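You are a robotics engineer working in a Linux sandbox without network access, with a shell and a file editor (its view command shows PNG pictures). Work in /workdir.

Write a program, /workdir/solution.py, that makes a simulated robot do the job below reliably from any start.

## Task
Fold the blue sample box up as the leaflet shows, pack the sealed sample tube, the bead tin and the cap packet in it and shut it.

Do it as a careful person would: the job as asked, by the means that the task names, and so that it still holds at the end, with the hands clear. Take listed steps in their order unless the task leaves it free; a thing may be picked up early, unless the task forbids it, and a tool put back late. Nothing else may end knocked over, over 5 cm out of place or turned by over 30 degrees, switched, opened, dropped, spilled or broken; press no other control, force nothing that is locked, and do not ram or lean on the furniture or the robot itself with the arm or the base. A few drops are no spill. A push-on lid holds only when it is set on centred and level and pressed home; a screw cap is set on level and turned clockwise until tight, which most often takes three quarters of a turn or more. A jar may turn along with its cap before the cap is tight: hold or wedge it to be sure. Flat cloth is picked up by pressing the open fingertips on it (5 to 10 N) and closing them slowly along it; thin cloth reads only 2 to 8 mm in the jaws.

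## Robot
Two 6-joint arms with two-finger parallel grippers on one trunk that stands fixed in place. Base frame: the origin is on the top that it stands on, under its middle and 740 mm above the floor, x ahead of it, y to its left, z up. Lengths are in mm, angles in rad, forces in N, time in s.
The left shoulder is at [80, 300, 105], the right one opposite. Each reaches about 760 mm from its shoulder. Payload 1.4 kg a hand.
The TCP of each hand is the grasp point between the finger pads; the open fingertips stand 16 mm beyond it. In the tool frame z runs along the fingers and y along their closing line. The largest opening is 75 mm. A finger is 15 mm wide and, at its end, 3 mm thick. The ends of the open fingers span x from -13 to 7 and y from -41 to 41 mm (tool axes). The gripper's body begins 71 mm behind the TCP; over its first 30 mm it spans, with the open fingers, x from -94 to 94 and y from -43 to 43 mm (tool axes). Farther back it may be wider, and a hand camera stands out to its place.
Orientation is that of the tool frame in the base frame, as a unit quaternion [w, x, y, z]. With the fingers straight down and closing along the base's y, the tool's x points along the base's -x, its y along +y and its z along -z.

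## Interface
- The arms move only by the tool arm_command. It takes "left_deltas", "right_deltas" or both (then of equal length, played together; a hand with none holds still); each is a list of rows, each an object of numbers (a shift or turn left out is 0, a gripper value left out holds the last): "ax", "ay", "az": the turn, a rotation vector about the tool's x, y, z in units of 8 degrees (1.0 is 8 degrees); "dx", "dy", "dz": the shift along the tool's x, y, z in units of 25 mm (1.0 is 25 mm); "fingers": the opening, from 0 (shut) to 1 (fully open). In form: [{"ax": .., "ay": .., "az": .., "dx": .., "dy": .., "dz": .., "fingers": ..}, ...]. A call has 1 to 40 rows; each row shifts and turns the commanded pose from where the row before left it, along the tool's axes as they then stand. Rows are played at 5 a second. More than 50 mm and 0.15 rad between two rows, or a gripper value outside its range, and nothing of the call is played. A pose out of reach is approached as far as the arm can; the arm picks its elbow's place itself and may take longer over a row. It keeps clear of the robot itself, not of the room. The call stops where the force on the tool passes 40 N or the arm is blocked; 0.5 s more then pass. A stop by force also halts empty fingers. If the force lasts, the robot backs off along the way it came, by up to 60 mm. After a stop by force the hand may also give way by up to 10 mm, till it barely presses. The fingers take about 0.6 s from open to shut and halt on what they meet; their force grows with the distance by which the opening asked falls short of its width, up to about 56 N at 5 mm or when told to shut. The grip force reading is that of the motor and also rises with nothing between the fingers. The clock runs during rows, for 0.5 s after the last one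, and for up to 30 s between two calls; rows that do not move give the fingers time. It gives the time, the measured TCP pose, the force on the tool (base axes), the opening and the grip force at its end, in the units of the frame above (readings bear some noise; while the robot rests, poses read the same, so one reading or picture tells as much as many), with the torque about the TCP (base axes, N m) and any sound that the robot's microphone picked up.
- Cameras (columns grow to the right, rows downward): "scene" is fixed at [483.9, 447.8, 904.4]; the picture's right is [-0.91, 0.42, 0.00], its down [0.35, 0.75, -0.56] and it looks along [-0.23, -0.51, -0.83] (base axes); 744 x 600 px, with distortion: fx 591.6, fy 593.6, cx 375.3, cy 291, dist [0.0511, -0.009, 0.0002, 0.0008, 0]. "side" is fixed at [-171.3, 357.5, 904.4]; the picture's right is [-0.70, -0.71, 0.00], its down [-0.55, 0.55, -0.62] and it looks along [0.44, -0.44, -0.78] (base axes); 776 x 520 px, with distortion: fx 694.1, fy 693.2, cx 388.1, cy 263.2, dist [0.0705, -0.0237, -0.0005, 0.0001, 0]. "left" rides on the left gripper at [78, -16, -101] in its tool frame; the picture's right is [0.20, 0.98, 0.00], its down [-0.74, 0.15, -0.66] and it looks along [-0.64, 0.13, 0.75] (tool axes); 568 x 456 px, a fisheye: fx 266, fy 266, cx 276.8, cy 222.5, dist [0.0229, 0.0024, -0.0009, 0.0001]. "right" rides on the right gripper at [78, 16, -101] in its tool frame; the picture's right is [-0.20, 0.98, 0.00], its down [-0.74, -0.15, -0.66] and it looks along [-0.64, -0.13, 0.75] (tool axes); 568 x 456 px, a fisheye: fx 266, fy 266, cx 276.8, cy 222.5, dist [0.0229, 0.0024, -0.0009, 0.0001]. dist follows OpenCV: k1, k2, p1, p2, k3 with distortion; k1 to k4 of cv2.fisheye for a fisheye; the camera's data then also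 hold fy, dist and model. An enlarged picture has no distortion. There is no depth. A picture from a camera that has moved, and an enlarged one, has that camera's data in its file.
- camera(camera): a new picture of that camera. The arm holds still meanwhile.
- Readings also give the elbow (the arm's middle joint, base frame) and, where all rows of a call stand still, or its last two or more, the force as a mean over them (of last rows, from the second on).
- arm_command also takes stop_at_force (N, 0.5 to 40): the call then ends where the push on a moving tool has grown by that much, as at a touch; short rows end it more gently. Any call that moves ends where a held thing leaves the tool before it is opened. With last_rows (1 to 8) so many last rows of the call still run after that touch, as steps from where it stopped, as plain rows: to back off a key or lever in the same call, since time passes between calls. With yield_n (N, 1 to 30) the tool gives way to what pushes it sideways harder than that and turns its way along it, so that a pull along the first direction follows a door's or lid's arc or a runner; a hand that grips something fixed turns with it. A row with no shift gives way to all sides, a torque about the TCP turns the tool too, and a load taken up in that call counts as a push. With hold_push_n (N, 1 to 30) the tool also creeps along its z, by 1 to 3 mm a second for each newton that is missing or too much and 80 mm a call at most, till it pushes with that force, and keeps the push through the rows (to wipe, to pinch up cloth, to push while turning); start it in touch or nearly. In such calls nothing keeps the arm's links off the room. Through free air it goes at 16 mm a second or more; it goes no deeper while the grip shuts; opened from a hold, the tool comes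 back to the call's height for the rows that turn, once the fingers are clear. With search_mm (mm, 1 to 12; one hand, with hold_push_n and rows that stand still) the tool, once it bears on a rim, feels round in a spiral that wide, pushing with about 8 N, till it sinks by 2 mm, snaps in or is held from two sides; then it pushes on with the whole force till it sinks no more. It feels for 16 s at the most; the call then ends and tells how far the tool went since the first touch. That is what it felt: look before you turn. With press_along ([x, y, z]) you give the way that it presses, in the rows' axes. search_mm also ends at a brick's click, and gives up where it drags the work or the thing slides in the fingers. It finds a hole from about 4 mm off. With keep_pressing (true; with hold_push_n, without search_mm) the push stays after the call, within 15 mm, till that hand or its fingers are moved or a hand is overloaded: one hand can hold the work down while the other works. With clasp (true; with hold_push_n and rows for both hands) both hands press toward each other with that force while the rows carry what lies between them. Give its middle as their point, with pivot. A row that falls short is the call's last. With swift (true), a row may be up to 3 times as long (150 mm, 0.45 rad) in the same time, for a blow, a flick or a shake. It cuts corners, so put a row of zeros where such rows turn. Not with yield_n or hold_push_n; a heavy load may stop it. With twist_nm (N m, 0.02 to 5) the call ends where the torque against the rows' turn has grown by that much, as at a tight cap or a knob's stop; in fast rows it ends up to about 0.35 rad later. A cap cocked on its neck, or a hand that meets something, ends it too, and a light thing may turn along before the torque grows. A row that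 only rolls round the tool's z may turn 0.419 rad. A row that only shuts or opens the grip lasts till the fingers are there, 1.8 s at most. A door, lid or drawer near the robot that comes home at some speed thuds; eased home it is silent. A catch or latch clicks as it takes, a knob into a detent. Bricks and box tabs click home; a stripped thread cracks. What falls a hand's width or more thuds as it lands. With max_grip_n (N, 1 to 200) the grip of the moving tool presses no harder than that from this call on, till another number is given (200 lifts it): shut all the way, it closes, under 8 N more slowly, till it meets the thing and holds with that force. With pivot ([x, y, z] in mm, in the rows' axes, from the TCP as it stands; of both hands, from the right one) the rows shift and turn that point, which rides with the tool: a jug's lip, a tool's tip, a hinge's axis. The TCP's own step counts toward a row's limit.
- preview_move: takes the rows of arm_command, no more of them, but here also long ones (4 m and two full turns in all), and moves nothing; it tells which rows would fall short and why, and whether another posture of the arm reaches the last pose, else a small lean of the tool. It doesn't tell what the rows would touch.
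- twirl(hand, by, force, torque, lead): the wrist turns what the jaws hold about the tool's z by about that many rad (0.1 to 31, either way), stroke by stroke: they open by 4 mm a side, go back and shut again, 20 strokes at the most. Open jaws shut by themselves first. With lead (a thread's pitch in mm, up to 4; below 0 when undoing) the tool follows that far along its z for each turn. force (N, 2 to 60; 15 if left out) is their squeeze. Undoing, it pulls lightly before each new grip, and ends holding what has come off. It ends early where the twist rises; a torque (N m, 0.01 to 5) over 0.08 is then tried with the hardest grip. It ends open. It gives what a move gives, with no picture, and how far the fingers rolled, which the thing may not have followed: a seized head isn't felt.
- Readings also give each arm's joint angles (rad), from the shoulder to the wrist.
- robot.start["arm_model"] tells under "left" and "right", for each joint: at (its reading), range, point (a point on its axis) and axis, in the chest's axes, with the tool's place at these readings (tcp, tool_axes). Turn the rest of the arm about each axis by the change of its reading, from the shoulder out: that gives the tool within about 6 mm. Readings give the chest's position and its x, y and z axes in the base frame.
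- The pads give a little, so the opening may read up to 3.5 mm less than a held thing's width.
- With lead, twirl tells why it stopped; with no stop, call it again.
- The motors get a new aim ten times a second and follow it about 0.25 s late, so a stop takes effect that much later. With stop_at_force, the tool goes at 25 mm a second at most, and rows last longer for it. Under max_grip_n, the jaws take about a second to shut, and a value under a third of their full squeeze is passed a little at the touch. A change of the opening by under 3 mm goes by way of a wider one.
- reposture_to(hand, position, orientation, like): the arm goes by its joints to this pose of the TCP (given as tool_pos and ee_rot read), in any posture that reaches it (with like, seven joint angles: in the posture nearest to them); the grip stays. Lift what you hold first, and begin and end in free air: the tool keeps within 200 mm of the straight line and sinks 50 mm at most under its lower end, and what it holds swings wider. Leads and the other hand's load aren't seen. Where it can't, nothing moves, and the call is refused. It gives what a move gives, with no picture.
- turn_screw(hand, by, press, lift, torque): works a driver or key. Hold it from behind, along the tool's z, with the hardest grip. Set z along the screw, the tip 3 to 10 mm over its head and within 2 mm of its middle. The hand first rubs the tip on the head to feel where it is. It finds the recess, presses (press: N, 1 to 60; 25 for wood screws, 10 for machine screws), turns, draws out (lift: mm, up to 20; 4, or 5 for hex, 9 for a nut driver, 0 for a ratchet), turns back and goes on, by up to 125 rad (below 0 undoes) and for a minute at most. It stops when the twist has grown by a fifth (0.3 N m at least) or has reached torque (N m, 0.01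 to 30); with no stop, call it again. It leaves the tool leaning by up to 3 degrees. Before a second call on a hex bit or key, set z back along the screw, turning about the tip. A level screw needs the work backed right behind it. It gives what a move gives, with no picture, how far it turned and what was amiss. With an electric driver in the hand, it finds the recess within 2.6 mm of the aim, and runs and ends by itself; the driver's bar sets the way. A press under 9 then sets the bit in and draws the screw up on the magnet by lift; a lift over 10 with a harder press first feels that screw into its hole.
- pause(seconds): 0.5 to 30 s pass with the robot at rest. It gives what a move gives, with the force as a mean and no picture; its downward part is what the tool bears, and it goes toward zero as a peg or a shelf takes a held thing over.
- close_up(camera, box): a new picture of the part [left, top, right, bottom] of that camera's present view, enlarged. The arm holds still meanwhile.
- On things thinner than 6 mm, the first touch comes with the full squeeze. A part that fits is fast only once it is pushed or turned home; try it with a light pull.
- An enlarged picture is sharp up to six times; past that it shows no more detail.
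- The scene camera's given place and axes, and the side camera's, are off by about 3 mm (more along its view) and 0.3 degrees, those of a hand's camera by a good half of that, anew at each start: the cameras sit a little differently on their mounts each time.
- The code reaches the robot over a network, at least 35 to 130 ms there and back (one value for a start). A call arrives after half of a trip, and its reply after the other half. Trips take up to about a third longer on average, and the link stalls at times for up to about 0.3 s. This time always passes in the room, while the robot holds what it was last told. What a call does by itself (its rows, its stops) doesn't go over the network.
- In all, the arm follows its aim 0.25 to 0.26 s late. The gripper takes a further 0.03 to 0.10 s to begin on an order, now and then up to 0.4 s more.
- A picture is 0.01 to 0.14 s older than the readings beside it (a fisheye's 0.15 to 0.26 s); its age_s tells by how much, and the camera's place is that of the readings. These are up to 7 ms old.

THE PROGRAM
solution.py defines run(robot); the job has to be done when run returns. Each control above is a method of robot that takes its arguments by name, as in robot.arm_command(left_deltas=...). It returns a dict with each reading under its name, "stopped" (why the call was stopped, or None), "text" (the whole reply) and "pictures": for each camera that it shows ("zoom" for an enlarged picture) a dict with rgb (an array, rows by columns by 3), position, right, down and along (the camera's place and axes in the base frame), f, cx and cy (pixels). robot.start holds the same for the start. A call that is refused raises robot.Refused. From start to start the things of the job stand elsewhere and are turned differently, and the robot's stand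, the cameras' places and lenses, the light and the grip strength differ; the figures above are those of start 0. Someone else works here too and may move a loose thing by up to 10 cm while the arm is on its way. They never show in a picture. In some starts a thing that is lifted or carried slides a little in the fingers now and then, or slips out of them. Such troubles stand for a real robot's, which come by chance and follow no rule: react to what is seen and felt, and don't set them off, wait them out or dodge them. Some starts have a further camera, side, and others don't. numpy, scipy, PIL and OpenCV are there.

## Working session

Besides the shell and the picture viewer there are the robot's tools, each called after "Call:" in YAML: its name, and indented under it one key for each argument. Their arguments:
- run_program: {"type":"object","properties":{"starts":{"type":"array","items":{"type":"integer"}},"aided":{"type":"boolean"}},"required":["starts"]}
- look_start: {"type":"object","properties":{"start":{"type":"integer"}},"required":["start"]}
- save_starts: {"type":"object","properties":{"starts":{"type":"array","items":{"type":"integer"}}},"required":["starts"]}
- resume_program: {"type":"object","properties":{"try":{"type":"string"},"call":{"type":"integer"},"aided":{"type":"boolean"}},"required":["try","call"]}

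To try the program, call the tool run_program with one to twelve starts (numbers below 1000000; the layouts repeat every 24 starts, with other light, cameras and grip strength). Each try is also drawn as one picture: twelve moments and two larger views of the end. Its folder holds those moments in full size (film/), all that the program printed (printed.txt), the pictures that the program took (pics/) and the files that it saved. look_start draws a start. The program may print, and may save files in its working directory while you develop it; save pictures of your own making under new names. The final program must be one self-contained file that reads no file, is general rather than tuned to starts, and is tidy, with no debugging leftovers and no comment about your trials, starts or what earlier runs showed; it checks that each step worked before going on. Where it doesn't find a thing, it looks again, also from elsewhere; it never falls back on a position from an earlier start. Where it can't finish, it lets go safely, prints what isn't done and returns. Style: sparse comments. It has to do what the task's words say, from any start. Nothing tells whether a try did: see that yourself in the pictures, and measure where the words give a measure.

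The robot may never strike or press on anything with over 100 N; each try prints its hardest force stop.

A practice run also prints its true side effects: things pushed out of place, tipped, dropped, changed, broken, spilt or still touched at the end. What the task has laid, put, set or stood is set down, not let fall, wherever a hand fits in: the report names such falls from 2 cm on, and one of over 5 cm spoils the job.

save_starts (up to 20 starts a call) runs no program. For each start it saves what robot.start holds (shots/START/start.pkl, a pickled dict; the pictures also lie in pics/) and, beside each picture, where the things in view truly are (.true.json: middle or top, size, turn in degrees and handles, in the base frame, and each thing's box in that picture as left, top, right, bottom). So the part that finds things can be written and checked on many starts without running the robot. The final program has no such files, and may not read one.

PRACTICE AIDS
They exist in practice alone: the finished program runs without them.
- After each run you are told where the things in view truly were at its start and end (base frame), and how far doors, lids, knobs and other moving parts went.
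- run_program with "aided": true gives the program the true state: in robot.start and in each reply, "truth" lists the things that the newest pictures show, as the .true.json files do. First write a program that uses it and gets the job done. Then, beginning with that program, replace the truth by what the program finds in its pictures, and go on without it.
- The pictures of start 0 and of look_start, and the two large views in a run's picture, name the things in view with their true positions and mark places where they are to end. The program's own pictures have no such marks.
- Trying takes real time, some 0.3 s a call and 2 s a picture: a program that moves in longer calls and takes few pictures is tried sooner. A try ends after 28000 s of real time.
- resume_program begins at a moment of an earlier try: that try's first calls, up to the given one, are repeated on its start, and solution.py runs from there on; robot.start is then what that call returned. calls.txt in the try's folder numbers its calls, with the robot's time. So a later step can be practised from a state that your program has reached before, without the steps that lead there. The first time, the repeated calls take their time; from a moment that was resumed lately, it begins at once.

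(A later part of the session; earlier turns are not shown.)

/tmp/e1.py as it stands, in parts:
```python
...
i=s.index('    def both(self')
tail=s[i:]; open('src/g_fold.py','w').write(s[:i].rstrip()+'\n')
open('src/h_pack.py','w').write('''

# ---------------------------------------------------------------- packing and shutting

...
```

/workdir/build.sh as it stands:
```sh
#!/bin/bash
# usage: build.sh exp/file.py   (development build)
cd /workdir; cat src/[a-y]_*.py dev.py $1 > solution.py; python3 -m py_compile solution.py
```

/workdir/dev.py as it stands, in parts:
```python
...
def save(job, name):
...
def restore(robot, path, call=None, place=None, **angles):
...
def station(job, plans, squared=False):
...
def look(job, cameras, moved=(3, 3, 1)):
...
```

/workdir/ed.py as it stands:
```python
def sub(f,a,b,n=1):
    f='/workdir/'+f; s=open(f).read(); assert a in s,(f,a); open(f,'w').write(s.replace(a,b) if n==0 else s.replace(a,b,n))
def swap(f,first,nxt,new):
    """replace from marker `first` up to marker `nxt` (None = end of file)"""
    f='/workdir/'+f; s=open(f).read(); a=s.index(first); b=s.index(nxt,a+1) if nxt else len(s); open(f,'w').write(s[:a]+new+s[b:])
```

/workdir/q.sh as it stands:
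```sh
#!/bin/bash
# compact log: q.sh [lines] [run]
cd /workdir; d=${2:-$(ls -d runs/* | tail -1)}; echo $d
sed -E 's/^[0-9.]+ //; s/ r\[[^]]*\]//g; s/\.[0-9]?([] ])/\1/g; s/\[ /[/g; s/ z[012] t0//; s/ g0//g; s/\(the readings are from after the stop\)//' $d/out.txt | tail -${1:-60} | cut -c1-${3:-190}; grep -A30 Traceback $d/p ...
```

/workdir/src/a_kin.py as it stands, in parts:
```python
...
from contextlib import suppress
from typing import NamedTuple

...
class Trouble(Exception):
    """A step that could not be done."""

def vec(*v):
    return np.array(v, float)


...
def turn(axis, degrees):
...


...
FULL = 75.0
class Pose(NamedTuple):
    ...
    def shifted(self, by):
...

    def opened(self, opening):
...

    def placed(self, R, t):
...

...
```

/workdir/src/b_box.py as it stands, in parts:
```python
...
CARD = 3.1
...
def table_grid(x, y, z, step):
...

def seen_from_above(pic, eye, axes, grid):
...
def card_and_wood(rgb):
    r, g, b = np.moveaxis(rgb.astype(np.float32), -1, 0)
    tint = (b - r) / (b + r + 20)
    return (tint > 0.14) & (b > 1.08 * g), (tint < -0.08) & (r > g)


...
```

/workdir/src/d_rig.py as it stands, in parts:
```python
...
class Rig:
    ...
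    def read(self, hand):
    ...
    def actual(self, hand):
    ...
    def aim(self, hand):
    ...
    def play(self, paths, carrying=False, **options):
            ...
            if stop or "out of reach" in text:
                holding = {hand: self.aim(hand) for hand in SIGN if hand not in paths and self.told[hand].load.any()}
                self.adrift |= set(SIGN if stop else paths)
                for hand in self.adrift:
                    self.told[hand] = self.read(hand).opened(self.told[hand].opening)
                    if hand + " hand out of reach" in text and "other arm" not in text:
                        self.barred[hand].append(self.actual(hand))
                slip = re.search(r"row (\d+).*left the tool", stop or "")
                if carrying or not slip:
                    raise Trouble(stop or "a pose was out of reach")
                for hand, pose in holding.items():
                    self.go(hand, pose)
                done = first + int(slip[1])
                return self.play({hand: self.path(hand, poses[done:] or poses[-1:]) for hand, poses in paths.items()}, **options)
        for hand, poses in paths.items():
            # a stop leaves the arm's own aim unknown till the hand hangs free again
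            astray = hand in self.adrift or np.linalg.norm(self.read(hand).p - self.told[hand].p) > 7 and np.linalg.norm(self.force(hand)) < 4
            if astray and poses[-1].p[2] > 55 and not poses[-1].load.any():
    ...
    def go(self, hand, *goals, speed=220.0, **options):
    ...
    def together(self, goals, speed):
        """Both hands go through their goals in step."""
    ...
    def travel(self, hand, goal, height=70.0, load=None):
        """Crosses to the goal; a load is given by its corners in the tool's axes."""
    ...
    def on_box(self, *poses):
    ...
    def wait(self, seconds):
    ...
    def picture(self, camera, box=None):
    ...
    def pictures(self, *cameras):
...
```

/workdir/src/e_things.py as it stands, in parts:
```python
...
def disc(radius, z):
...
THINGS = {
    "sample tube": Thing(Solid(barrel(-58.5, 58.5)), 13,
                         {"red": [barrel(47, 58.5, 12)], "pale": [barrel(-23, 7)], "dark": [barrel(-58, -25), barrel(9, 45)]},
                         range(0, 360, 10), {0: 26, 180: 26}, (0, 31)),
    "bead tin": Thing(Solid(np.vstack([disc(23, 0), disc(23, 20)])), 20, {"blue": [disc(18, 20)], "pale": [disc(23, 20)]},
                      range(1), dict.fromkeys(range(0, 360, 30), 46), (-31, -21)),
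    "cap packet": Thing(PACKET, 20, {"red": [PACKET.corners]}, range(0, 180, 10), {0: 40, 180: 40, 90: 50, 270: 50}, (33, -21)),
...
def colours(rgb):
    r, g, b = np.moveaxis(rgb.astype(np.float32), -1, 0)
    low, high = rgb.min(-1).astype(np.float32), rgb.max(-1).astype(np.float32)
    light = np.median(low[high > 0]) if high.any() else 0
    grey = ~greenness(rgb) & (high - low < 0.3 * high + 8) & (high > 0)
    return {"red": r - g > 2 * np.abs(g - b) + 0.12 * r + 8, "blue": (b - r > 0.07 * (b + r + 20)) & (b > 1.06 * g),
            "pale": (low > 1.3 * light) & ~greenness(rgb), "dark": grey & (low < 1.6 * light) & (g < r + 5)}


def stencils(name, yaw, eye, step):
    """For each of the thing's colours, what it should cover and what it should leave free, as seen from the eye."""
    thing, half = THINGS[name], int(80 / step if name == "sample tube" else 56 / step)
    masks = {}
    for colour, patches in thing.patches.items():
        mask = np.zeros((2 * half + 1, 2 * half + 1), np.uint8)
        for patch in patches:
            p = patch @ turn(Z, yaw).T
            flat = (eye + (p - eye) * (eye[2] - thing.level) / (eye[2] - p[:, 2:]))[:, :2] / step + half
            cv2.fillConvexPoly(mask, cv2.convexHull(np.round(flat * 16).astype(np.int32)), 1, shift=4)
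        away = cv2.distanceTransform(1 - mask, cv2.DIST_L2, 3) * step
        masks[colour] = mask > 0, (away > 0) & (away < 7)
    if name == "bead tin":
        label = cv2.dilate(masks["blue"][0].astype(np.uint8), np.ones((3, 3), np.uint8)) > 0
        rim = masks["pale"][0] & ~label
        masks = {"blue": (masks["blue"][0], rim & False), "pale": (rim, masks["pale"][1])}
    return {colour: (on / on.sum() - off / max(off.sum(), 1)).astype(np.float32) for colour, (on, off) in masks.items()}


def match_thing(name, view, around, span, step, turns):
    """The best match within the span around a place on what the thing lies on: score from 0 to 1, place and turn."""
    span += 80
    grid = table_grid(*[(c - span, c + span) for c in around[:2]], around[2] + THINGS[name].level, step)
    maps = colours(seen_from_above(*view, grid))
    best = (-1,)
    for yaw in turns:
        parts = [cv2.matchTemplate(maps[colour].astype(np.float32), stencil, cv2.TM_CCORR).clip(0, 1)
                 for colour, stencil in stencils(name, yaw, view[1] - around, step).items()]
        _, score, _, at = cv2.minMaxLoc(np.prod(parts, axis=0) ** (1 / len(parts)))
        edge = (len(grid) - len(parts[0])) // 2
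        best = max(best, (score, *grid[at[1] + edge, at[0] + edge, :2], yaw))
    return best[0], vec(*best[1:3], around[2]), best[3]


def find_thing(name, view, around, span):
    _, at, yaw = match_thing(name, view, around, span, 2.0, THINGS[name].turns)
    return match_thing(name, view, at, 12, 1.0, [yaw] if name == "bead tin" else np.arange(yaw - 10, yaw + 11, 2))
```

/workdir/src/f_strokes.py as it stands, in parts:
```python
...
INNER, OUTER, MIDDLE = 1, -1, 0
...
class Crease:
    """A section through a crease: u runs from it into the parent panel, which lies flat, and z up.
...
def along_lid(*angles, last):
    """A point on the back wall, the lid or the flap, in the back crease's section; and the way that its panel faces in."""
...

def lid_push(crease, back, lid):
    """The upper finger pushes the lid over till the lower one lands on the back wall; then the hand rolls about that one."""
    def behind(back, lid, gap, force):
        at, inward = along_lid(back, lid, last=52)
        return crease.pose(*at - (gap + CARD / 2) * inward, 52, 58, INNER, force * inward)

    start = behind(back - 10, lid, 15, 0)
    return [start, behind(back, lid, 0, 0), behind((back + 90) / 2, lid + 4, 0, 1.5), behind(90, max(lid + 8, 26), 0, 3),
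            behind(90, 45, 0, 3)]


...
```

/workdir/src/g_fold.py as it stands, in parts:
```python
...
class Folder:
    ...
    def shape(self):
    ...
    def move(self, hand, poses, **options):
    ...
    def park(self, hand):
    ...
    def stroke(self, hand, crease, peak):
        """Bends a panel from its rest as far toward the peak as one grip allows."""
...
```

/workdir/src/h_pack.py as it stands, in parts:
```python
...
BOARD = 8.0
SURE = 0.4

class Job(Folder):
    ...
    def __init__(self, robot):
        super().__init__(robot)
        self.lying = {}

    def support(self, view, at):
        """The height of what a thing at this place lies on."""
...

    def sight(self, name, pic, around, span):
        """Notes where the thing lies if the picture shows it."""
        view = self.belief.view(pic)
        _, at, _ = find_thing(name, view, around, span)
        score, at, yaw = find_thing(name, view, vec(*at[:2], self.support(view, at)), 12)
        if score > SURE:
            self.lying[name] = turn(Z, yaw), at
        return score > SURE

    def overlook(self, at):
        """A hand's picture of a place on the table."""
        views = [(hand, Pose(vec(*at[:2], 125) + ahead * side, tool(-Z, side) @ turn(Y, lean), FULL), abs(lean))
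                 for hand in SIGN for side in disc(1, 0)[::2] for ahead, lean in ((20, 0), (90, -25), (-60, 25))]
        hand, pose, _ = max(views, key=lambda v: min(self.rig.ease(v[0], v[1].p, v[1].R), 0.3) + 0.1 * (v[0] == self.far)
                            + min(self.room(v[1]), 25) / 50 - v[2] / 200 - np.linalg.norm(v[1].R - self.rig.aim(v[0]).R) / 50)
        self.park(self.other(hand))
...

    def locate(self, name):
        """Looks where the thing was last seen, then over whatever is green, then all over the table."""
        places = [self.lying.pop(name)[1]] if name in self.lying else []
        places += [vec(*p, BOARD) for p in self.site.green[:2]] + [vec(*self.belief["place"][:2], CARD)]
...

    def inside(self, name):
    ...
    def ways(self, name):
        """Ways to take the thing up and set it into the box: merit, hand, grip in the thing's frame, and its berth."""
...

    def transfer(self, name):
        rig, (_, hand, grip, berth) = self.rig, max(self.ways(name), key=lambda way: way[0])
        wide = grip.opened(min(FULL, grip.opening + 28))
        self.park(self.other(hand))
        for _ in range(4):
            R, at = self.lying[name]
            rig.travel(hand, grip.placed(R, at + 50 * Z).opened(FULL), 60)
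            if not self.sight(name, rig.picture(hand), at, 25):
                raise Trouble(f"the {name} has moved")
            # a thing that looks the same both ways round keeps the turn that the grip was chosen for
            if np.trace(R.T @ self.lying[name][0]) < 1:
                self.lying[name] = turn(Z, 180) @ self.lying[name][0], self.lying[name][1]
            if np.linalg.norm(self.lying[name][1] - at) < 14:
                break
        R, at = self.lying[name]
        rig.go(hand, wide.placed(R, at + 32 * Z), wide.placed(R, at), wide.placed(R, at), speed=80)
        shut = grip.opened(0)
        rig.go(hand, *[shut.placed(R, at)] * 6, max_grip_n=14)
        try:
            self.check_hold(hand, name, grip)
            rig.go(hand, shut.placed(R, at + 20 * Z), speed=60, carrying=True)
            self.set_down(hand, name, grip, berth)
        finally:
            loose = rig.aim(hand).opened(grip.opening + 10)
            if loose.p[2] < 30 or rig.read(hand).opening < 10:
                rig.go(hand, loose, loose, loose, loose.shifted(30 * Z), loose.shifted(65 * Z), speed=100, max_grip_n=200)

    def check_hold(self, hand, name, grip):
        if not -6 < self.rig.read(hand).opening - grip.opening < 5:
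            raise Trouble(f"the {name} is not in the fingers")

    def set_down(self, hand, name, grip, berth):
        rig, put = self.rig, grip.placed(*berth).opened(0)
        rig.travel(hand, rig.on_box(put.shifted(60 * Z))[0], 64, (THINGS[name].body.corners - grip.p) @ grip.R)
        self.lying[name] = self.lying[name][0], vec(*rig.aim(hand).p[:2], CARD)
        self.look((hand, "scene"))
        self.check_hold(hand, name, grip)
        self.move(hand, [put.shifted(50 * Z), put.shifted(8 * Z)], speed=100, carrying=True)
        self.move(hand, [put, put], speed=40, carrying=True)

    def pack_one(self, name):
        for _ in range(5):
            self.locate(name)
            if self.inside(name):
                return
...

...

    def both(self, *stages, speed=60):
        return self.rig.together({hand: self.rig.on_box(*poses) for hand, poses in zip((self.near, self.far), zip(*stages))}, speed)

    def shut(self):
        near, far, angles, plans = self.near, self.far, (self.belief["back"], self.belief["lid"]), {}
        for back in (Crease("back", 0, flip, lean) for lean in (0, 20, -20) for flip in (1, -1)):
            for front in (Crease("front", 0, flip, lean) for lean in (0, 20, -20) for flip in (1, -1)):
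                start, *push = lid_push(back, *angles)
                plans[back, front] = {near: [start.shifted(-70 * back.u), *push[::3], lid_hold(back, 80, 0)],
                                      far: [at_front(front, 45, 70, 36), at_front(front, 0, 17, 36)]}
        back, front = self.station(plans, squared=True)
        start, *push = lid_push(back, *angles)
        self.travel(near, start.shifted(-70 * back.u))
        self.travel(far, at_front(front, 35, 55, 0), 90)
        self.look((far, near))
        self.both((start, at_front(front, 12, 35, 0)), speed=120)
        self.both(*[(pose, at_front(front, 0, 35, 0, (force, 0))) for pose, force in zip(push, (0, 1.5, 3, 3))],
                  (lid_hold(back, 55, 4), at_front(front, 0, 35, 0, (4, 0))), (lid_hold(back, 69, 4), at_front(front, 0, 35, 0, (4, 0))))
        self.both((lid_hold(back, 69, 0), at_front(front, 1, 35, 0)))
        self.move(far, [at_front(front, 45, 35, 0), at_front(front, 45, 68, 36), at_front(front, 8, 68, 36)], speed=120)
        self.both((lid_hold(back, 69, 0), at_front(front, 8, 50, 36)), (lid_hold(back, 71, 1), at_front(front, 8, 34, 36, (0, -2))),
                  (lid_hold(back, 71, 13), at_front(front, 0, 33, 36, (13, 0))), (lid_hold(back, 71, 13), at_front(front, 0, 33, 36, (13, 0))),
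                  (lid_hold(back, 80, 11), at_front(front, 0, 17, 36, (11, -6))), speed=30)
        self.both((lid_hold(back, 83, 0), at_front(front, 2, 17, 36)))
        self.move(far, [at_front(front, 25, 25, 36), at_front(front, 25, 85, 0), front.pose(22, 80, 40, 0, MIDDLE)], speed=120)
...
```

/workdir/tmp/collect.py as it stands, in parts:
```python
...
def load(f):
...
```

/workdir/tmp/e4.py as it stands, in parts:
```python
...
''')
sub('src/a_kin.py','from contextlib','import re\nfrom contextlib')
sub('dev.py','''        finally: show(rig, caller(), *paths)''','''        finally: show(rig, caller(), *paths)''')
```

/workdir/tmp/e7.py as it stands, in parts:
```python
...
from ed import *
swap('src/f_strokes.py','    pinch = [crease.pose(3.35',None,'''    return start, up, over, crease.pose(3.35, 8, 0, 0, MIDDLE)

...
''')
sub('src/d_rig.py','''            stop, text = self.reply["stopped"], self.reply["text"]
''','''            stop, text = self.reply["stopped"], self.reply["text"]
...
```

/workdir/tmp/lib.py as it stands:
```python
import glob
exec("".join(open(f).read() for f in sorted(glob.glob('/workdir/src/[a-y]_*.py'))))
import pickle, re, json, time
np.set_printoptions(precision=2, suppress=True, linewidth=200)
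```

```bash
cd /workdir && ./q.sh 48 "" 170
```

```text
runs/064_start13
#368 park:1131 |r [13 320 158] d[2 -0 -1] F[0 0 0] o74 hind-=94 back=41  
#369 overlook:1525 |l [131 -230 124] d[0 0 -0] F[0 1 1] o74 wing-=87  
   find bead tin 0.92 [213 158   8] 0 true [([213.0, 160.0, 18], -166.0)]
   find cap packet 0.92 [132 139   8] 18 true [([131.0, 140.0, 18], -162.0)]
   find sample tube 0.81 [195  56   8] 192 true [([194.0, 58.0, 21], -166.0)]
#371 park:1131 |l [8 -529 159] d[1 -0 -0] F[1 0 -1] o74  
#372 transfer:1589 |r [118 -161 62] d[-0 -1 1] F[0 1 0] o74  
   find sample tube 0.78 [200  59   8] 194 true [([194.0, 58.0, 21], -166.0)]
#374 transfer:1598 |r [112 -165 11] d[-0 -2 0] F[0 1 0] o54  
#375 transfer:1600 |r [111 -163 10] d[-1 0 -0] F[0 0 1] o25 g10  
#376 transfer:1603 |r [112 -164 27 ] d[-1 -1 -3] F[-1 1 -2] o25 g10 tube [119 -165   37] 14 t3  
#377 set_down:1616 |r [-0 31 62] d[-0 0 -1] F[-1 0 -1] o25 g10 tube [6 31 75] 0 t3  
   seen ['right', 'scene'] [380 212] [314 -103  180]  0.2s
#380 set_down:1620 |r [-0 31 12] d[-0 0 0] F[1 1 0] o25 g10 tube [4 30 25] 0 t3  
#381 set_down:1621 |r [-1 30 4] d[-1 -0 0] F[-1 0 -1] o25 g10 box 312 -103 -180 tube [4 29 16] 0 t3  
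#382 transfer:1608 |r [-0 31 69] d[-0 0 0] F[-1 -1 0] o35 box 312 -103 -180  
#383 park:1131 |r [12 322 160] d[1 0 0] F[0 1 1] o74  
#384 overlook:1525 |l [47 -47 125] d[3 -0 0] F[0 -1 1] o74  
   find sample tube 0.76 [315 -136     3] 180 true [([310.0, -134.0, 16], 180.0)]
#386 overlook:1525 |l [110 -278 124] d[0 1 -0] F[-1 0 0] o74  
   find bead tin 0.86 [213 161   8] 0 true [([213.0, 160.0, 18], -166.0)]
#388 transfer:1589 |l [100 -266 62] d[0 -1 0] F[0 0 0] o74  
   find bead tin 0.47 [213 161   8] 0 true [([213.0, 160.0, 18], -166.0)]
#390 transfer:1598 |l [101 -266 13] d[1 -1 1] F[0 0 0] o74  
#391 transfer:1600 |l [101 -264 12] d[1 0 0] F[0 0 0] o45 g14 tin [104 -266   18] 15 t0  
#392 transfer:1603 |l [100 -265 32] d[0 -0 0] F[0 0 -1] o45 g14 tin [103 -266   38] 15 t0  
#393 set_down:1616 |l [-30 -21 67] d[2 0 1] F[-1 0 0] o45 g14 tin [-27 -21  73] 45 t0  
   seen ['left', 'scene'] [324 229] [314 -103  180]  !rim 82(84) 0.1s
#396 set_down:1620 |l [-29 -21 16] d[2 0 2] F[-1 1 0] o45 g14 tin [-26 -22  21] 45 t0  
#397 set_down:1621 |l [-29 -23 8] d[2 -1 2] F[-1 0 1] o45 g14 box 312 -103 -180 tin [-25 -22  13] 45 t0  
#398 transfer:1608 |l [-30 -21 72] d[1 0 1] F[-1 0 1] o56 box 312 -103 -180  
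#399 overlook:1525 |l [-30 -111 126] d[1 0 1] F[-1 1 1] o74  
   find bead tin 0.60 [339 -76   3] 0 true [([339.0, -81.0, 13], -135.0)]
#401 overlook:1525 |l [181 -263 123 ] d[0 -0 -2 ] F[0 1 -1] o74  
   find cap packet 0.92 [133 139   8] 18 true [([131.0, 141.0, 18], -162.0)]
#403 transfer:1589 |l [181 -243 62] d[1 -0 0] F[1 1 0] o74  
   find cap packet 0.84 [132 138   8] 20 true [([131.0, 141.0, 18], -162.0)]
#405 transfer:1598 |l [182 -242 13] d[0 -0 1] F[1 0 0] o68  
#406 transfer:1600 |l [182 -241 13] d[1 0 1 ] F[0 -1 0] o39 g15 packet [183 -246   18] 18 t0  
#407 transfer:1603 |l [182 -241 33] d[1 0 0] F[0 -1 -1] o39 g15 packet [182 -246   38] 18 t0  
#408 set_down:1616 |l [33 -22 67 ] d[1 -0 1 ] F[1 -1 -1] o39 g15 packet [38 -23  72] 88 t0  
   seen ['left', 'scene'] [264 184] [314 -103  180]  !rim 82(84) 0.2s
#411 set_down:1620 |l [36 -22 15] d[4 -0 1] F[0 1 0] o39 g15 packet [39 -26  20] 88 t1  
#412 set_down:1621 |l [34 -22 8] d[2 -0 2] F[-1 1 6] o39 g15 box 312 -103 -180 packet [38 -25  13] 88 t0  
#413 transfer:1608 |l [33 -22 69] d[1 -0 -1] F[1 -1 -1] o50 box 312 -103 -180  
#414 overlook:1525 |l [33 -113 125] d[1 -0 0] F[-1 1 0] o74  
   find cap packet 0.60 [275 -110    3] 82 true [([276.0, -79.0, 13], -92.0)]
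SAVED pack call 415 box 312 -103 -180 rim=84 fore+=90 front=89 inner=94 side+=89 flap=55 side-=89 lid=24 hind+=93 wing+=88 
20:44:09
```

```bash
cd /workdir && ls runs/064_start13/find*; cat > tmp/t_tin.py <<'E'
exec(open('/workdir/tmp/lib.py').read())
import sys
rows=[]
for f in sorted(glob.glob(sys.argv[1]+'/find*tin.pkl')):
    name,view,around,span,truth=pickle.load(open(f,'rb'))
    T=[t for t in truth if t['name']=='bead tin'][0]['centre']
    im=seen_from_above(*view,table_grid((T[0]-45,T[0]+45),(T[1]-45,T[1]+45),T[2]+10,0.33))
    rows.append(im); 
cv2.imwrite('/workdir/tmp/v.png',np.hstack(rows)[...,::-1])
E
python3 tmp/t_tin.py runs/064_start13
```

```text
runs/064_start13/find370_ket.pkl
runs/064_start13/find370_tin.pkl
runs/064_start13/find370_ube.pkl
runs/064_start13/find373_ube.pkl
runs/064_start13/find385_ube.pkl
runs/064_start13/find387_tin.pkl
runs/064_start13/find389_tin.pkl
runs/064_start13/find400_tin.pkl
runs/064_start13/find402_ket.pkl
runs/064_start13/find404_ket.pkl
runs/064_start13/find415_ket.pkl
```

View /workdir/tmp/v.png

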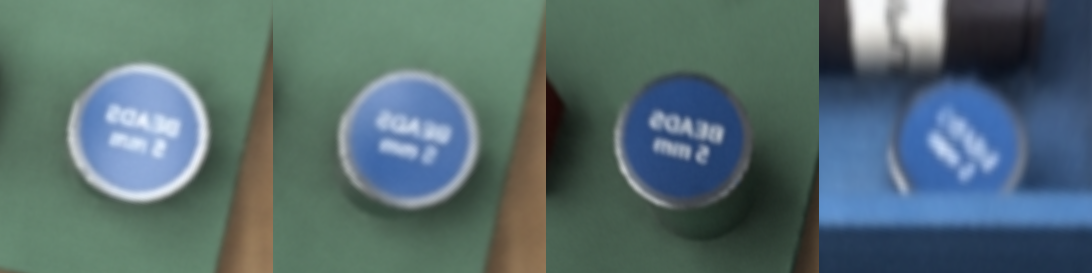

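```bash
cd /workdir && python3 - <<'E'
from ed import *
sub('src/e_things.py','''20, {"blue": [disc(18, 20)], "pale": [disc(23, 20)]},
                      range(1),''','''20, {}, range(1),
                     ''')
sub('src/e_things.py','''    return {"red": r - g > 2 * np.abs(g - b) + 0.12 * r + 8, "blue": (b - r > 0.07 * (b + r + 20)) & (b > 1.06 * g),
''','''    tint = (b - r) / (b + r + 20)
    return {"red": r - g > 2 * np.abs(g - b) + 0.12 * r + 8, "blue": (tint > 0.07) & (b > 1.06 * g), "tint": 7 * tint.clip(0, 0.6),
''')
swap('src/e_things.py','def stencils(','def match_thing','''def balance(on, off):
    return (on / on.sum() - off / max(off.sum(), 1)).astype(np.float32)


def tin_stencils(step):
    """A blue label inside a metal rim, which is less blue all the way round."""
    x, y, _ = np.moveaxis(table_grid((-24, 24.1), (-24, 24.1), 0, step), -1, 0)
    radius, sector = np.hypot(x, y), np.degrees(np.arctan2(y, x)) % 360 // 60
    label, rim = np.abs(radius - 16.5) < 2.5, np.abs(radius - 22) < 1.3
    return [("blue", balance(radius < 19, radius < 0))] + [("tint", balance(label & (sector == k), rim & (sector == k))) for k in range(6)]


def stencils(name, yaw, eye, step):
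    """For each of the thing's colours, what it should cover and what it should leave free, as seen from the eye."""
    thing, half = THINGS[name], int(80 / step if name == "sample tube" else 56 / step)
    found = []
    for colour, patches in thing.patches.items():
        mask = np.zeros((2 * half + 1, 2 * half + 1), np.uint8)
        for patch in patches:
            p = patch @ turn(Z, yaw).T
            flat = (eye + (p - eye) * (eye[2] - thing.level) / (eye[2] - p[:, 2:]))[:, :2] / step + half
            cv2.fillConvexPoly(mask, cv2.convexHull(np.round(flat * 16).astype(np.int32)), 1, shift=4)
        away = cv2.distanceTransform(1 - mask, cv2.DIST_L2, 3) * step
        found.append((colour, balance(mask > 0, (away > 0) & (away < 7))))
    return found


''')
swap('src/e_things.py','def match_thing',None,'''def match_thing(name, view, around, span, step, turns):
    """The best match within the span around a place on what the thing lies on: score from 0 to 1, place and turn."""
    best, maps = (-1,), None
    for yaw in turns:
        patterns = stencils(name, yaw, view[1] - around, step) or tin_stencils(step)
        edge = len(patterns[0][1]) // 2
        if maps is None:
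            grid = table_grid(*[c + vec(-1, 1) * (span + edge * step) for c in around[:2]], around[2] + THINGS[name].level, step)
            maps = colours(seen_from_above(*view, grid), view[0]["rgb"])
        parts = np.array([cv2.matchTemplate(maps[colour].astype(np.float32), stencil, cv2.TM_CCORR) for colour, stencil in patterns])
        sure = parts.clip(0, 1)
        _, score, _, at = cv2.minMaxLoc(np.sqrt(sure.mean(0) * sure.min(0)) + parts.min(0).clip(0) / 20)
        best = max(best, (score, *grid[at[1] + edge, at[0] + edge, :2], yaw))
    return best[0], vec(*best[1:3], around[2]), best[3]


def find_thing(name, view, around, span):
    if name == "bead tin":
        return match_thing(name, view, around, span, 1.0, [0])
    _, at, yaw = match_thing(name, view, around, span, 2.0, THINGS[name].turns)
    return match_thing(name, view, at, 12, 1.0, np.arange(yaw - 10, yaw + 11, 2))
''')
sub('src/e_things.py','colours(seen_from_above(*view, grid), view[0]["rgb"])','colours(seen_from_above(*view, grid))')
E
cat > tmp/t_find.py <<'E'
exec(open('/workdir/tmp/lib.py').read())
import sys
FULLN={"sample tube":"sealed sample tube"}
for f in sorted(sum([glob.glob(a+'/find*.pkl') for a in sys.argv[1:]],[])):
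    name,view,around,span,truth=pickle.load(open(f,'rb'))
    T=[t for t in truth or [] if t['name']==FULLN.get(name,name)]
    sc,at,yaw=find_thing(name,view,around,span)
    sc,at,yaw=find_thing(name,view,at,12)
    print(f[-26:],'%.2f'%sc,at[:2]-T[0]['centre'][:2] if T else 'none')
E
python3 tmp/t_find.py runs/064_start13; python3 tmp/t_items.py
```

```text
64_start13/find370_ket.pkl 0.96 [ 1. -1.]
64_start13/find370_tin.pkl 1.04 [ 0. -2.]
64_start13/find370_ube.pkl 0.81 [ 1. -2.]
64_start13/find373_ube.pkl 0.77 [7. 1.]
64_start13/find385_ube.pkl 0.72 [ 6.3  -2.05]
64_start13/find387_tin.pkl 1.05 [-1. -1.]
64_start13/find389_tin.pkl 1.05 [-1. -1.]
64_start13/find400_tin.pkl 0.65 [1.1 0.5]
64_start13/find402_ket.pkl 0.97 [ 2. -2.]
64_start13/find404_ket.pkl 0.88 [ 1. -3.]
64_start13/find415_ket.pkl 0.62 [ -0.84 -31.26]
 0  | 0.17 X 0.21 X 0.88 11/-1 | 0.41 8/-1 0.97 7/0 0.87 7/-1
 1  | 0.53 9/2 1.05 6/0 0.97 6/0 | 0.69 2/-2 1.01 2/0 0.86 4/-6
 2  | 0.52 X 1.05 17/0 0.89 18/-1 | 0.64 5/-1 1.05 4/0 0.40 4/-5
 3  | 0.67 11/0 0.61 8/0 0.85 6/2 | 0.58 6/-2 0.43 X 0.86 3/0
 4  | 0.44 6/-1 0.42 X 0.10 X | 0.67 3/1 1.05 0/0 0.90 1/9
 5  | 0.20 X 0.51 X 0.97 X | 0.40 X 0.91 12/0 0.54 X
 6  | 0.77 10/-1 1.05 6/0 0.89 7/1 | 0.61 13/-1 0.33 10/0 0.35 12/19
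 7  | 0.72 9/0 0.70 9/0 0.95 10/2 | 0.54 1/2 0.31 X 0.92 2/4
 8  | 0.62 2/0 1.05 3/0 0.98 1/-2 | 0.50 4/2 0.96 7/0 0.98 6/-2
 9  | 0.78 15/-1 1.02 16/0 0.52 17/1 | 0.47 0/1 0.18 12/0 0.06 X
10  | 0.66 15/-1 0.35 X 0.97 14/1 | 0.75 4/-1 0.23 13/0 0.99 4/1
11  | 0.40 11/14 0.16 X 0.88 5/0 | 0.00 X 0.55 4/0 0.00 X
12  | 0.44 3/-4 0.75 4/0 0.30 X | 0.68 9/-2 1.05 11/0 0.85 13/12
13  | 0.07 X 0.46 X 0.57 4/10 | 0.70 18/2 0.92 13/0 0.69 15/84
14  | 0.00 X 1.05 9/0 0.63 9/-86 | 0.58 9/0 1.05 5/0 0.90 5/-2
15  | 0.19 X 1.04 5/0 0.78 7/-5 | 0.53 9/1 0.67 6/0 0.73 12/-9
16  | 0.65 11/1 1.05 13/0 0.97 11/1 | 0.72 X 0.78 X 0.87 X
17  | 0.62 5/1 1.05 2/0 0.84 3/5 | 0.00 X 0.83 7/0 0.00 X
18  | 0.86 5/1 1.05 7/0 0.63 7/-1 | 0.60 10/-1 1.04 7/0 0.97 8/-1
19  | 0.69 3/-1 1.05 4/0 0.98 3/1 | 0.25 11/7 0.27 X 0.88 9/1
20  | 0.53 4/-1 0.83 5/0 0.98 5/-1 | 0.37 9/1 0.21 X 0.49 15/-35
21  | 0.08 X 0.24 X 0.21 X | 0.60 8/1 1.05 5/0 0.98 6/-3
22  | 0.74 4/-1 1.05 5/0 0.90 6/3 | 0.21 X 1.05 6/0 0.69 5/7
23  | 0.33 17/4 0.31 X 0.46 10/38 | 0.56 6/0 0.19 X 0.99 5/0
0.7624595165252686
```

```bash
cd /workdir && python3 - <<'E'
from ed import *
sub('src/h_pack.py','SURE = 0.4','SURE = 0.55')
swap('src/f_strokes.py','def lid_push(',None,'''def lid_strokes(back, front, wall, lid):
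    """Speeds, and pairs of poses for the hand behind the box and the hand before it.

    The first pushes the lid over and then holds it, one finger backing the wall. The second steadies the box,
    bends the flap in with its upper finger while the lower one rides on the front wall, and presses the lid down.
    """
    def push(wall, lid, gap, force):
        at, inward = along_lid(wall, lid, last=52)
        return back.pose(*at - (gap + CARD / 2) * inward, 52, 58, INNER, force * inward)

    def hold(lid, force=0):
        return back.pose(-CARD / 2, 34, np.interp(lid, (45, 70, 90), (54, 31, 13)), 58, OUTER, (force, -2.5))

    def before(gap, z, opening, *force):
        return front.pose(-CARD / 2 - gap, z, 68, opening, OUTER, force or (0, 0))

    def above(z, force=0):
        return front.pose(22, z, 40, 0, MIDDLE, (0, -force))

    start = push(wall - 10, lid, 15, 0)
    over = [push(wall, lid, 0, 0), push((wall + 90) / 2, lid + 4, 0, 1.5), push(90, max(lid + 8, 26), 0, 3),
            push(90, max(lid + 8, 45), 0, 3), hold(max(lid + 8, 55), 4), hold(69, 4)]
    clear = hold(70).shifted(-4 * back.u)
    return [
        (120, [(start.shifted(-70 * back.u), before(35, 55, 0)), (start, before(12, 35, 0))]),
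        (60, [(pose, before(0, 35, 0, force, 0)) for pose, force in zip(over, (0, 1.5, 3, 3, 4, 4))] + [(hold(69), before(1, 35, 0))]),
        (120, [(hold(69), before(*at)) for at in ((45, 35, 0), (45, 68, 36), (8, 68, 36))]),
        (30, [(hold(69), before(8, 50, 36)), (hold(71, 1), before(8, 34, 36, 0, -2)), *[(hold(71, 13), before(0, 33, 36, 13, 0))] * 2,
              (hold(80, 11), before(0, 17, 36, 11, -6)), (hold(83), before(2, 17, 36))]),
        (120, [(hold(83), pose) for pose in (before(25, 25, 36), before(25, 85, 0), above(80))]),
        (40, [(hold(82), above(62)), (hold(82), above(48, 4)), *[(hold(80, 5), above(46, 4))] * 10, (clear, above(46, 4))]),
        (100, [(clear.shifted(-36 * back.u + 40 * Z), pose) for pose in (above(46, 3), above(55), above(115))])]
''')
swap('src/h_pack.py','    def both(',None,'''    def shut(self):
        hands = self.near, self.far
        for _ in range(4):
            angles = self.belief["back"], self.belief["lid"]
            if sum(angles) > 174:
                return
            plans = {}
            for creases in product(*[[Crease(name, 0, flip, lean) for lean in (0, 20, -20) for flip in (1, -1)] for name in ("back", "front")]):
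                pairs = [pair for _, stroke in lid_strokes(*creases, *angles)[:4] for pair in (stroke[0], stroke[-1])]
                plans[creases] = dict(zip(hands, zip(*pairs)))
            strokes = lid_strokes(*self.station(plans, squared=True), *angles)
            for hand, pose in zip(hands, strokes[0][1][0]):
                self.travel(hand, pose, 90)
            self.look(hands)
            self.doubt = {"back": (30, 92), "lid": (10, 100)}
            for speed, pairs in strokes:
                self.rig.together({hand: self.rig.on_box(*poses) for hand, poses in zip(hands, zip(*pairs))}, speed)
            self.rig.wait(2)
            self.look((*hands, "scene", "side"))
        raise Trouble("the lid does not stay shut")
''')
sub('src/a_kin.py','from typing','from itertools import product\nfrom typing')
sub('src/h_pack.py','''            self.locate(name)
            if self.inside(name):''','''            if name not in self.lying:
                self.locate(name)
            if self.inside(name):''')
swap('src/h_pack.py','    def sight(','    def overlook','''    def sight(self, name, pic, around, span):
        """Notes where the thing lies if the picture shows it."""
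        view = self.belief.view(pic)
        _, at, _ = find_thing(name, view, around, span)
        score, at, yaw = find_thing(name, view, vec(*at[:2], self.support(view, at)), 12)
        if score > SURE:
            self.lying[name], self.last_seen[name] = (turn(Z, yaw), at), at
        return score > SURE

''')
sub('src/h_pack.py','self.lying = {}','self.lying, self.last_seen = {}, {}')
sub('src/h_pack.py','places = [self.lying.pop(name)[1]] if name in self.lying else []','places = [self.last_seen[name]] if name in self.last_seen else []')
sub('src/h_pack.py','for ahead, lean in ((20, 0), (90, -25), (-60, 25))]','for ahead, lean in ((-5, 0), (60, -15), (-70, 25))]')
swap('src/h_pack.py','    def transfer(','    def pack_one','''    def transfer(self, name):
        rig, (_, hand, grip, berth) = self.rig, max(self.ways(name), key=lambda way: way[0])
        self.park(self.other(hand))
        R, at = self.lying.pop(name)
        rig.travel(hand, grip.placed(R, at + 50 * Z).opened(FULL), 60)
        if not self.sight(name, rig.picture(hand), at, 25) or np.linalg.norm(self.lying[name][1] - at) > 18:
            return
        seen, at = self.lying.pop(name)
        # a thing that looks the same both ways round keeps the turn that the grip was chosen for
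        take = grip.placed(seen if np.trace(R.T @ seen) > 1 else turn(Z, 180) @ seen, at)
        wide, shut = take.opened(min(FULL, grip.opening + 28)), take.opened(0)
        rig.go(hand, wide.shifted(32 * Z), wide, wide, speed=80)
        rig.go(hand, *[shut] * 6, max_grip_n=14)
        with suppress(Slip):
            self.check_hold(hand, grip)
            rig.go(hand, shut.shifted(20 * Z), speed=60, carrying=True)
            self.set_down(hand, name, grip, berth)
        loose = rig.aim(hand).opened(grip.opening + 10)
        rig.go(hand, loose, loose, loose, loose.shifted(max(0, 72 - loose.p[2]) * Z), speed=100, max_grip_n=200)
        rig.go(hand, rig.aim(hand).opened(FULL))
        pic = rig.picture(hand)
        for other in [*self.lying, name]:
            self.sight(other, pic, self.last_seen[other], 25)

    def check_hold(self, hand, grip):
        if not -6 < self.rig.read(hand).opening - grip.opening < 5:
            raise Slip("nothing is in the fingers")

    def set_down(self, hand, name, grip, berth):
        rig, put = self.rig, grip.placed(*berth).opened(0)
        try:
            rig.travel(hand, rig.on_box(put.shifted(60 * Z))[0], 64, (THINGS[name].body.corners - grip.p) @ grip.R)
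        finally:
            self.last_seen[name] = vec(*rig.actual(hand).p[:2], CARD)
        self.look((hand, "scene"))
        self.check_hold(hand, grip)
        self.move(hand, [put.shifted(50 * Z), put.shifted(8 * Z)], speed=100, carrying=True)
        self.move(hand, [put, put], speed=40, carrying=True)

''')
sub('src/h_pack.py','for _ in range(5):\n            if name not','for _ in range(8):\n            if name not')
sub('src/a_kin.py','''def vec(''','''class Slip(Trouble):
    """What was carried has left the fingers."""


def vec(''')
sub('src/d_rig.py','''                if carrying or not slip:
                    raise Trouble(stop or "a pose was out of reach")''','''                if carrying or not slip:
                    raise (Slip if slip else Trouble)(stop or "a pose was out of reach")''')
E
cat > exp/p1.py <<'E'
def run(robot):
    job = restore(robot, "059_start13/raise_back", hindP=93, hindM=94, back=41, lid=24)
    job.site.green = [vec(182, 106)]
    job.look((job.far, "scene", "side"))
    for name in THINGS:
        job.pack_one(name)
    save(job, "pack")
    job.shut(); save(job, "shut")
    job.park("left"); job.park("right")
    job.rig.pictures("scene", "left", "right")
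E
./build.sh exp/p1.py
```

```text
(no output)
```

Call:
resume_program:
  try: "059_start13"
  call: 363
  aided: true

```text
start 13: the program crashed; ended at 772 s after 64 calls; force stops 0; side effects: none; picture: runs/065_start13/film.png
truly, at the start (base frame, mm): blue sample box middle [197.0, -170.0, 2.0], turned 104.0 degrees; sealed sample tube middle [194.0, 58.0, 21.0], turned -166.0 degrees; blue sample box inside top [195.0, -171.0, 3.0], turned 104.0 degrees; bead tin middle [213.0, 160.0, 18.0], turned -166.0 degrees; cap packet middle [131.0, 140.0, 18.0], turned -162.0 degrees; blue sample box left front ear middle [312.0, -248.0, 2.0], turned to -0.0 degrees (shut 90.0, open 0.0); blue sample box inner wall middle [333.0, -137.0, 2.0], turned to 0.0 degrees (shut 90.0, open 0.0); blue sample box left side middle [222.0, -270.0, 2.0], turned to 0.0 degrees (shut 90.0, open 0.0); blue sample box wall top middle [309.0, -142.0, 2.0], turned to -0.0 degrees (shut 90.0, open 0.0); blue sample box front wall middle [285.0, -148.0, 2.0], turned to -0.0 degrees (shut 90.0, open 0.0); blue sample box left back ear middle [134.0, -292.0, 2.0], turned to 0.0 degrees (shut 90.0, open 0.0); blue sample box right front ear middle [262.0, -48.0, 2.0], turned to -0.0 degrees (shut 90.0, open 0.0); sample board middle [182.0, 106.0, 7.0], turned -166.0 degrees; blue sample box back wall middle [109.0, -192.0, 2.0], turned to -0.0 degrees (shut 90.0, open 0.0); blue sample box right side middle [172.0, -70.0, 2.0], turned to 0.0 degrees (shut 90.0, open 0.0); green wiping cloth middle [242.0, -618.0, 19.0], its own corners [[267.0, -687.0, 1.0], [330.0, -607.0, 19.0], [292.0, -580.0, 19.0], [179.0, -700.0, 1.0]], 28% lying open
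truly, at the end (base frame, mm): blue sample box middle [311.0, -99.0, 2.0], turned 178.0 degrees; sealed sample tube middle [309.0, -130.0, 16.0], turned 178.0 degrees; blue sample box inside top [311.0, -101.0, 3.0], turned 178.0 degrees; bead tin middle [340.0, -75.0, 13.0], turned -138.0 degrees; cap packet middle [277.0, -72.0, 13.0], turned -94.0 degrees; blue sample box wall top middle [313.0, -33.0, 45.0], turned to 87.5 degrees (shut 90.0, open 0.0); blue sample box back wall middle [309.0, -169.0, 23.0], turned to 88.4 degrees (shut 90.0, open 0.0); blue sample box right back ear middle [252.0, -163.0, 23.0], turned to 89.4 degrees (shut 90.0, open 0.0); blue sample box inner wall middle [313.0, -36.0, 24.0], turned to 93.1 degrees (shut 90.0, open 0.0); blue sample box front wall middle [313.0, -30.0, 23.0], turned to 89.4 degrees (shut 90.0, open 0.0); blue sample box left back ear middle [367.0, -166.0, 23.0], turned to 91.3 degrees (shut 90.0, open 0.0); blue sample box lid middle [311.0, -105.0, 42.0], turned to 94.2 degrees (shut 90.0, open 0.0); blue sample box lid flap middle [313.0, -41.0, 22.0], turned to 83.8 degrees (shut 90.0, open 0.0); blue sample box right front ear middle [259.0, -32.0, 23.0], turned to 89.5 degrees (shut 90.0, open 0.0); blue sample box left front ear middle [368.0, -35.0, 23.0], turned to 89.5 degrees (shut 90.0, open 0.0); blue sample box right lid wing middle [233.0, -101.0, 25.0], turned to 87.5 degrees (shut 90.0, open 0.0)
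truly, parts that move: blue sample box left front ear turns from 90 (shut) to 0 (open) degrees: -0 at the start, -0 to 89.5 on the way, 89.5 at the end; blue sample box inner wall turns from 90 (shut) to 0 (open) degrees: 0 at the start, 0 to 94.6 on the way, 93.1 at the end; blue sample box left side turns from 90 (shut) to 0 (open) degrees: 0 at the start, 0 to 88.8 on the way, 88.8 at the end; blue sample box wall top turns from 90 (shut) to 0 (open) degrees: -0 at the start, -0 to 87.5 on the way, 87.5 at the end; blue sample box front wall turns from 90 (shut) to 0 (open) degrees: -0 at the start, -0 to 89.4 on the way, 89.4 at the end; blue sample box left back ear turns from 90 (shut) to 0 (open) degrees: 0 at the start, 0 to 94.2 on the way, 91.3 at the end; blue sample box right front ear turns from 90 (shut) to 0 (open) degrees: -0 at the start, -0 to 89.5 on the way, 89.5 at the end; blue sample box back wall turns from 90 (shut) to 0 (open) degrees: -0 at the start, -0 to 90.7 on the way, 88.4 at the end
Traceback (most recent call last):
  File "solution.py", line 1822, in run
    job.shut(); save(job, "shut")
    ~~~~~~~~^^
  File "solution.py", line 1683, in shut
    self.look((*hands, "scene", "side"))
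    ~~~~~~~~~^^^^^^^^^^^^^^^^^^^^^^^^^^^
  File "solution.py", line 1804, in look
    n = _look(job, cameras, moved)
  File "solution.py", line 1210, in look
    raise Trouble("the box is not to be seen")
<run_path>.Trouble: the box is not to be seen
```

```bash
cd /workdir && ./q.sh 90 "" 200 | grep -E "find|SAVED|shut|scan|seen|Trouble|station|rror"
```

```text
   seen ['left', 'scene', 'side'] [388 287] [314 -104   180]  0.1s
   find bead tin 1.05 [211 159   8] 0 true [([213.0, 160.0, 18], -166.0)]
   find cap packet 0.93 [131 140   8] 20 true [([131.0, 140.0, 18], -162.0)]
   find sample tube 0.76 [193  58   8] 192 true [([194.0, 58.0, 21], -166.0)]
   find sample tube 0.77 [200  58   8] 194 true [([194.0, 58.0, 21], -166.0)]
   seen ['right', 'scene'] [382 217] [314 -103  180]  0.2s
   find bead tin 0.00 [197 125   0] 0 true [([213.0, 160.0, 18], -166.0)]
   find cap packet 0.00 [70 79  0] 180 true [([131.0, 140.0, 18], -162.0)]
   find sample tube 0.78 [315 -134    3] 180 true [([311.0, -135.0, 16], -180.0)]
   find bead tin 1.05 [213 157   8] 0 true [([213.0, 160.0, 18], -166.0)]
   seen ['left', 'scene'] [322 225] [314 -103  180]  !rim 82(84) 0.2s
   find cap packet 0.00 [70 79  0] 180 true [([131.0, 140.0, 18], -162.0)]
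   find sample tube 0.71 [311 -135    3] 180 true [([311.0, -135.0, 16], -180.0)]
   find bead tin 1.05 [340 -78   3] 0 true [([339.0, -78.0, 13], -136.0)]
   find cap packet 0.92 [131 137   8] 20 true [([131.0, 140.0, 18], -162.0)]
   seen ['left', 'scene'] [264 183] [314 -103  180]  !rim 82(84) 0.2s
   find sample tube 0.74 [313 -139    3] 178 true [([311.0, -135.0, 16], -180.0)]
   find bead tin 1.05 [340 -80   3] 0 true [([339.0, -78.0, 13], -136.0)]
   find cap packet 0.79 [277 -81    3] 86 true [([276.0, -77.0, 13], -92.0)]
SAVED pack call 411 box 312 -103 -180 rim=84 fore+=90 inner=94 side+=89 front=89 hind+=93 side-=89 back=41 hind-=94 wing+=88 lid=24 
station [('back', np.float64(1.0), -20), ('front', np.float64(1.0), 0)] 0.6s [314 -103  180] margin 0.18 crowd 0
#412 shut:1677 |r [1 237 37] d[1 0 1 ] F[0 -1 0] o57  
#413 shut:1677 |l [2 -105 55 ] d[2 -0 -0] F[0 -1 0] o0 g46  
   seen ['right', 'left'] [262 162] [314 -102  180]  !rim 82(84) 0.2s
#416 shut:1681 |r [2 166 35] d[2 -1 -1] F[-1 2 0] o57 |l [2 -83 35] d[2 -1 0] F[0 -1 0] o0 g45  
#417 shut:1681 |r [1 45 49] d[1 -1 -1] F[1 0 1] o58 |l [1 -72 35] d[1 -0 0] F[2 0 0] o0 g46 box 312 -101 -180 tin [-25 -27  13] 44 t0 back=91 lid=67  
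#418 shut:1681 |r [1 45 49] d[1 -1 -1] F[0 0 2] o58 |l [3 -72 84] d[3 -0 0] F[0 0 0] o35  
#419 shut:1681 |r [4 43 42] d[4 -0 -2] F[2 1 3] o57 |l [2 -67 32] d[2 -1 -0] F[-1 0 0] o35 box 311 -101 178 tube [5 29 16] -2 t5 tin [-25 -27  13] 42 t0 packet [38 -30  13] 86 t0 flap=91 back=87 lid=8
#420 shut:1681 |r [4 43 42] d[4 -0 -2] F[1 1 2] o57 |l [1 -47 80] d[1 -0 0] F[1 -1 -1] o0 g41  
#421 shut:1681 |r [3 53 45] d[3 2 -5] F[-1 -1 0] o57 |l [3 -52 40] d[3 -5 -5] F[1 -1 2] o0 g41 box 311 -99 178 tube [6 27 16] -2 t4 rim=88 flap=84 back=89 lid=94 hind+=90 hind-=92  
#422 shut:1681 |r [3 88 84] d[3 1 -5] F[1 0 -1] o57 |l [2 -48 113] d[2 -1 -1] F[0 0 0] o0 g41  
   seen ['right', 'left', 'scene', 'side'] [440   0] [314 -102  180]  !rim 82(88) !inner 97(93) !back 61(88) !lid 55(94) !flap 56(84) !hind+ 93(89) !hind- 95(91) 0.5s
   seen ['right', 'left', 'scene', 'side'] [528   0] [314 -102  180]  !rim 82(88) !inner 97(93) !back 61(88) !lid 55(94) !flap 56(84) !hind+ 93(89) !hind- 95(91) 2.6s
   seen ['right', 'left', 'scene', 'side'] [541   0] [314 -102  180]  !rim 82(88) !inner 97(93) !back 61(88) !lid 55(94) !flap 56(84) !hind+ 93(89) !hind- 95(91) 4.8s
<run_path>.Trouble: the box is not to be seen
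```

```bash
cd /workdir && python3 - <<'E'
import cv2,glob,numpy as np
fs=sorted(glob.glob('/workdir/runs/065_start13/pics/*.png'))[-4:]
ims=[cv2.imread(f) for f in fs]
ims=[cv2.resize(i,(int(i.shape[1]*380/i.shape[0]),380),interpolation=cv2.INTER_AREA) for i in ims]
cv2.imwrite('/workdir/tmp/v.png',np.hstack(ims))
E
```

```text
(no output)
```

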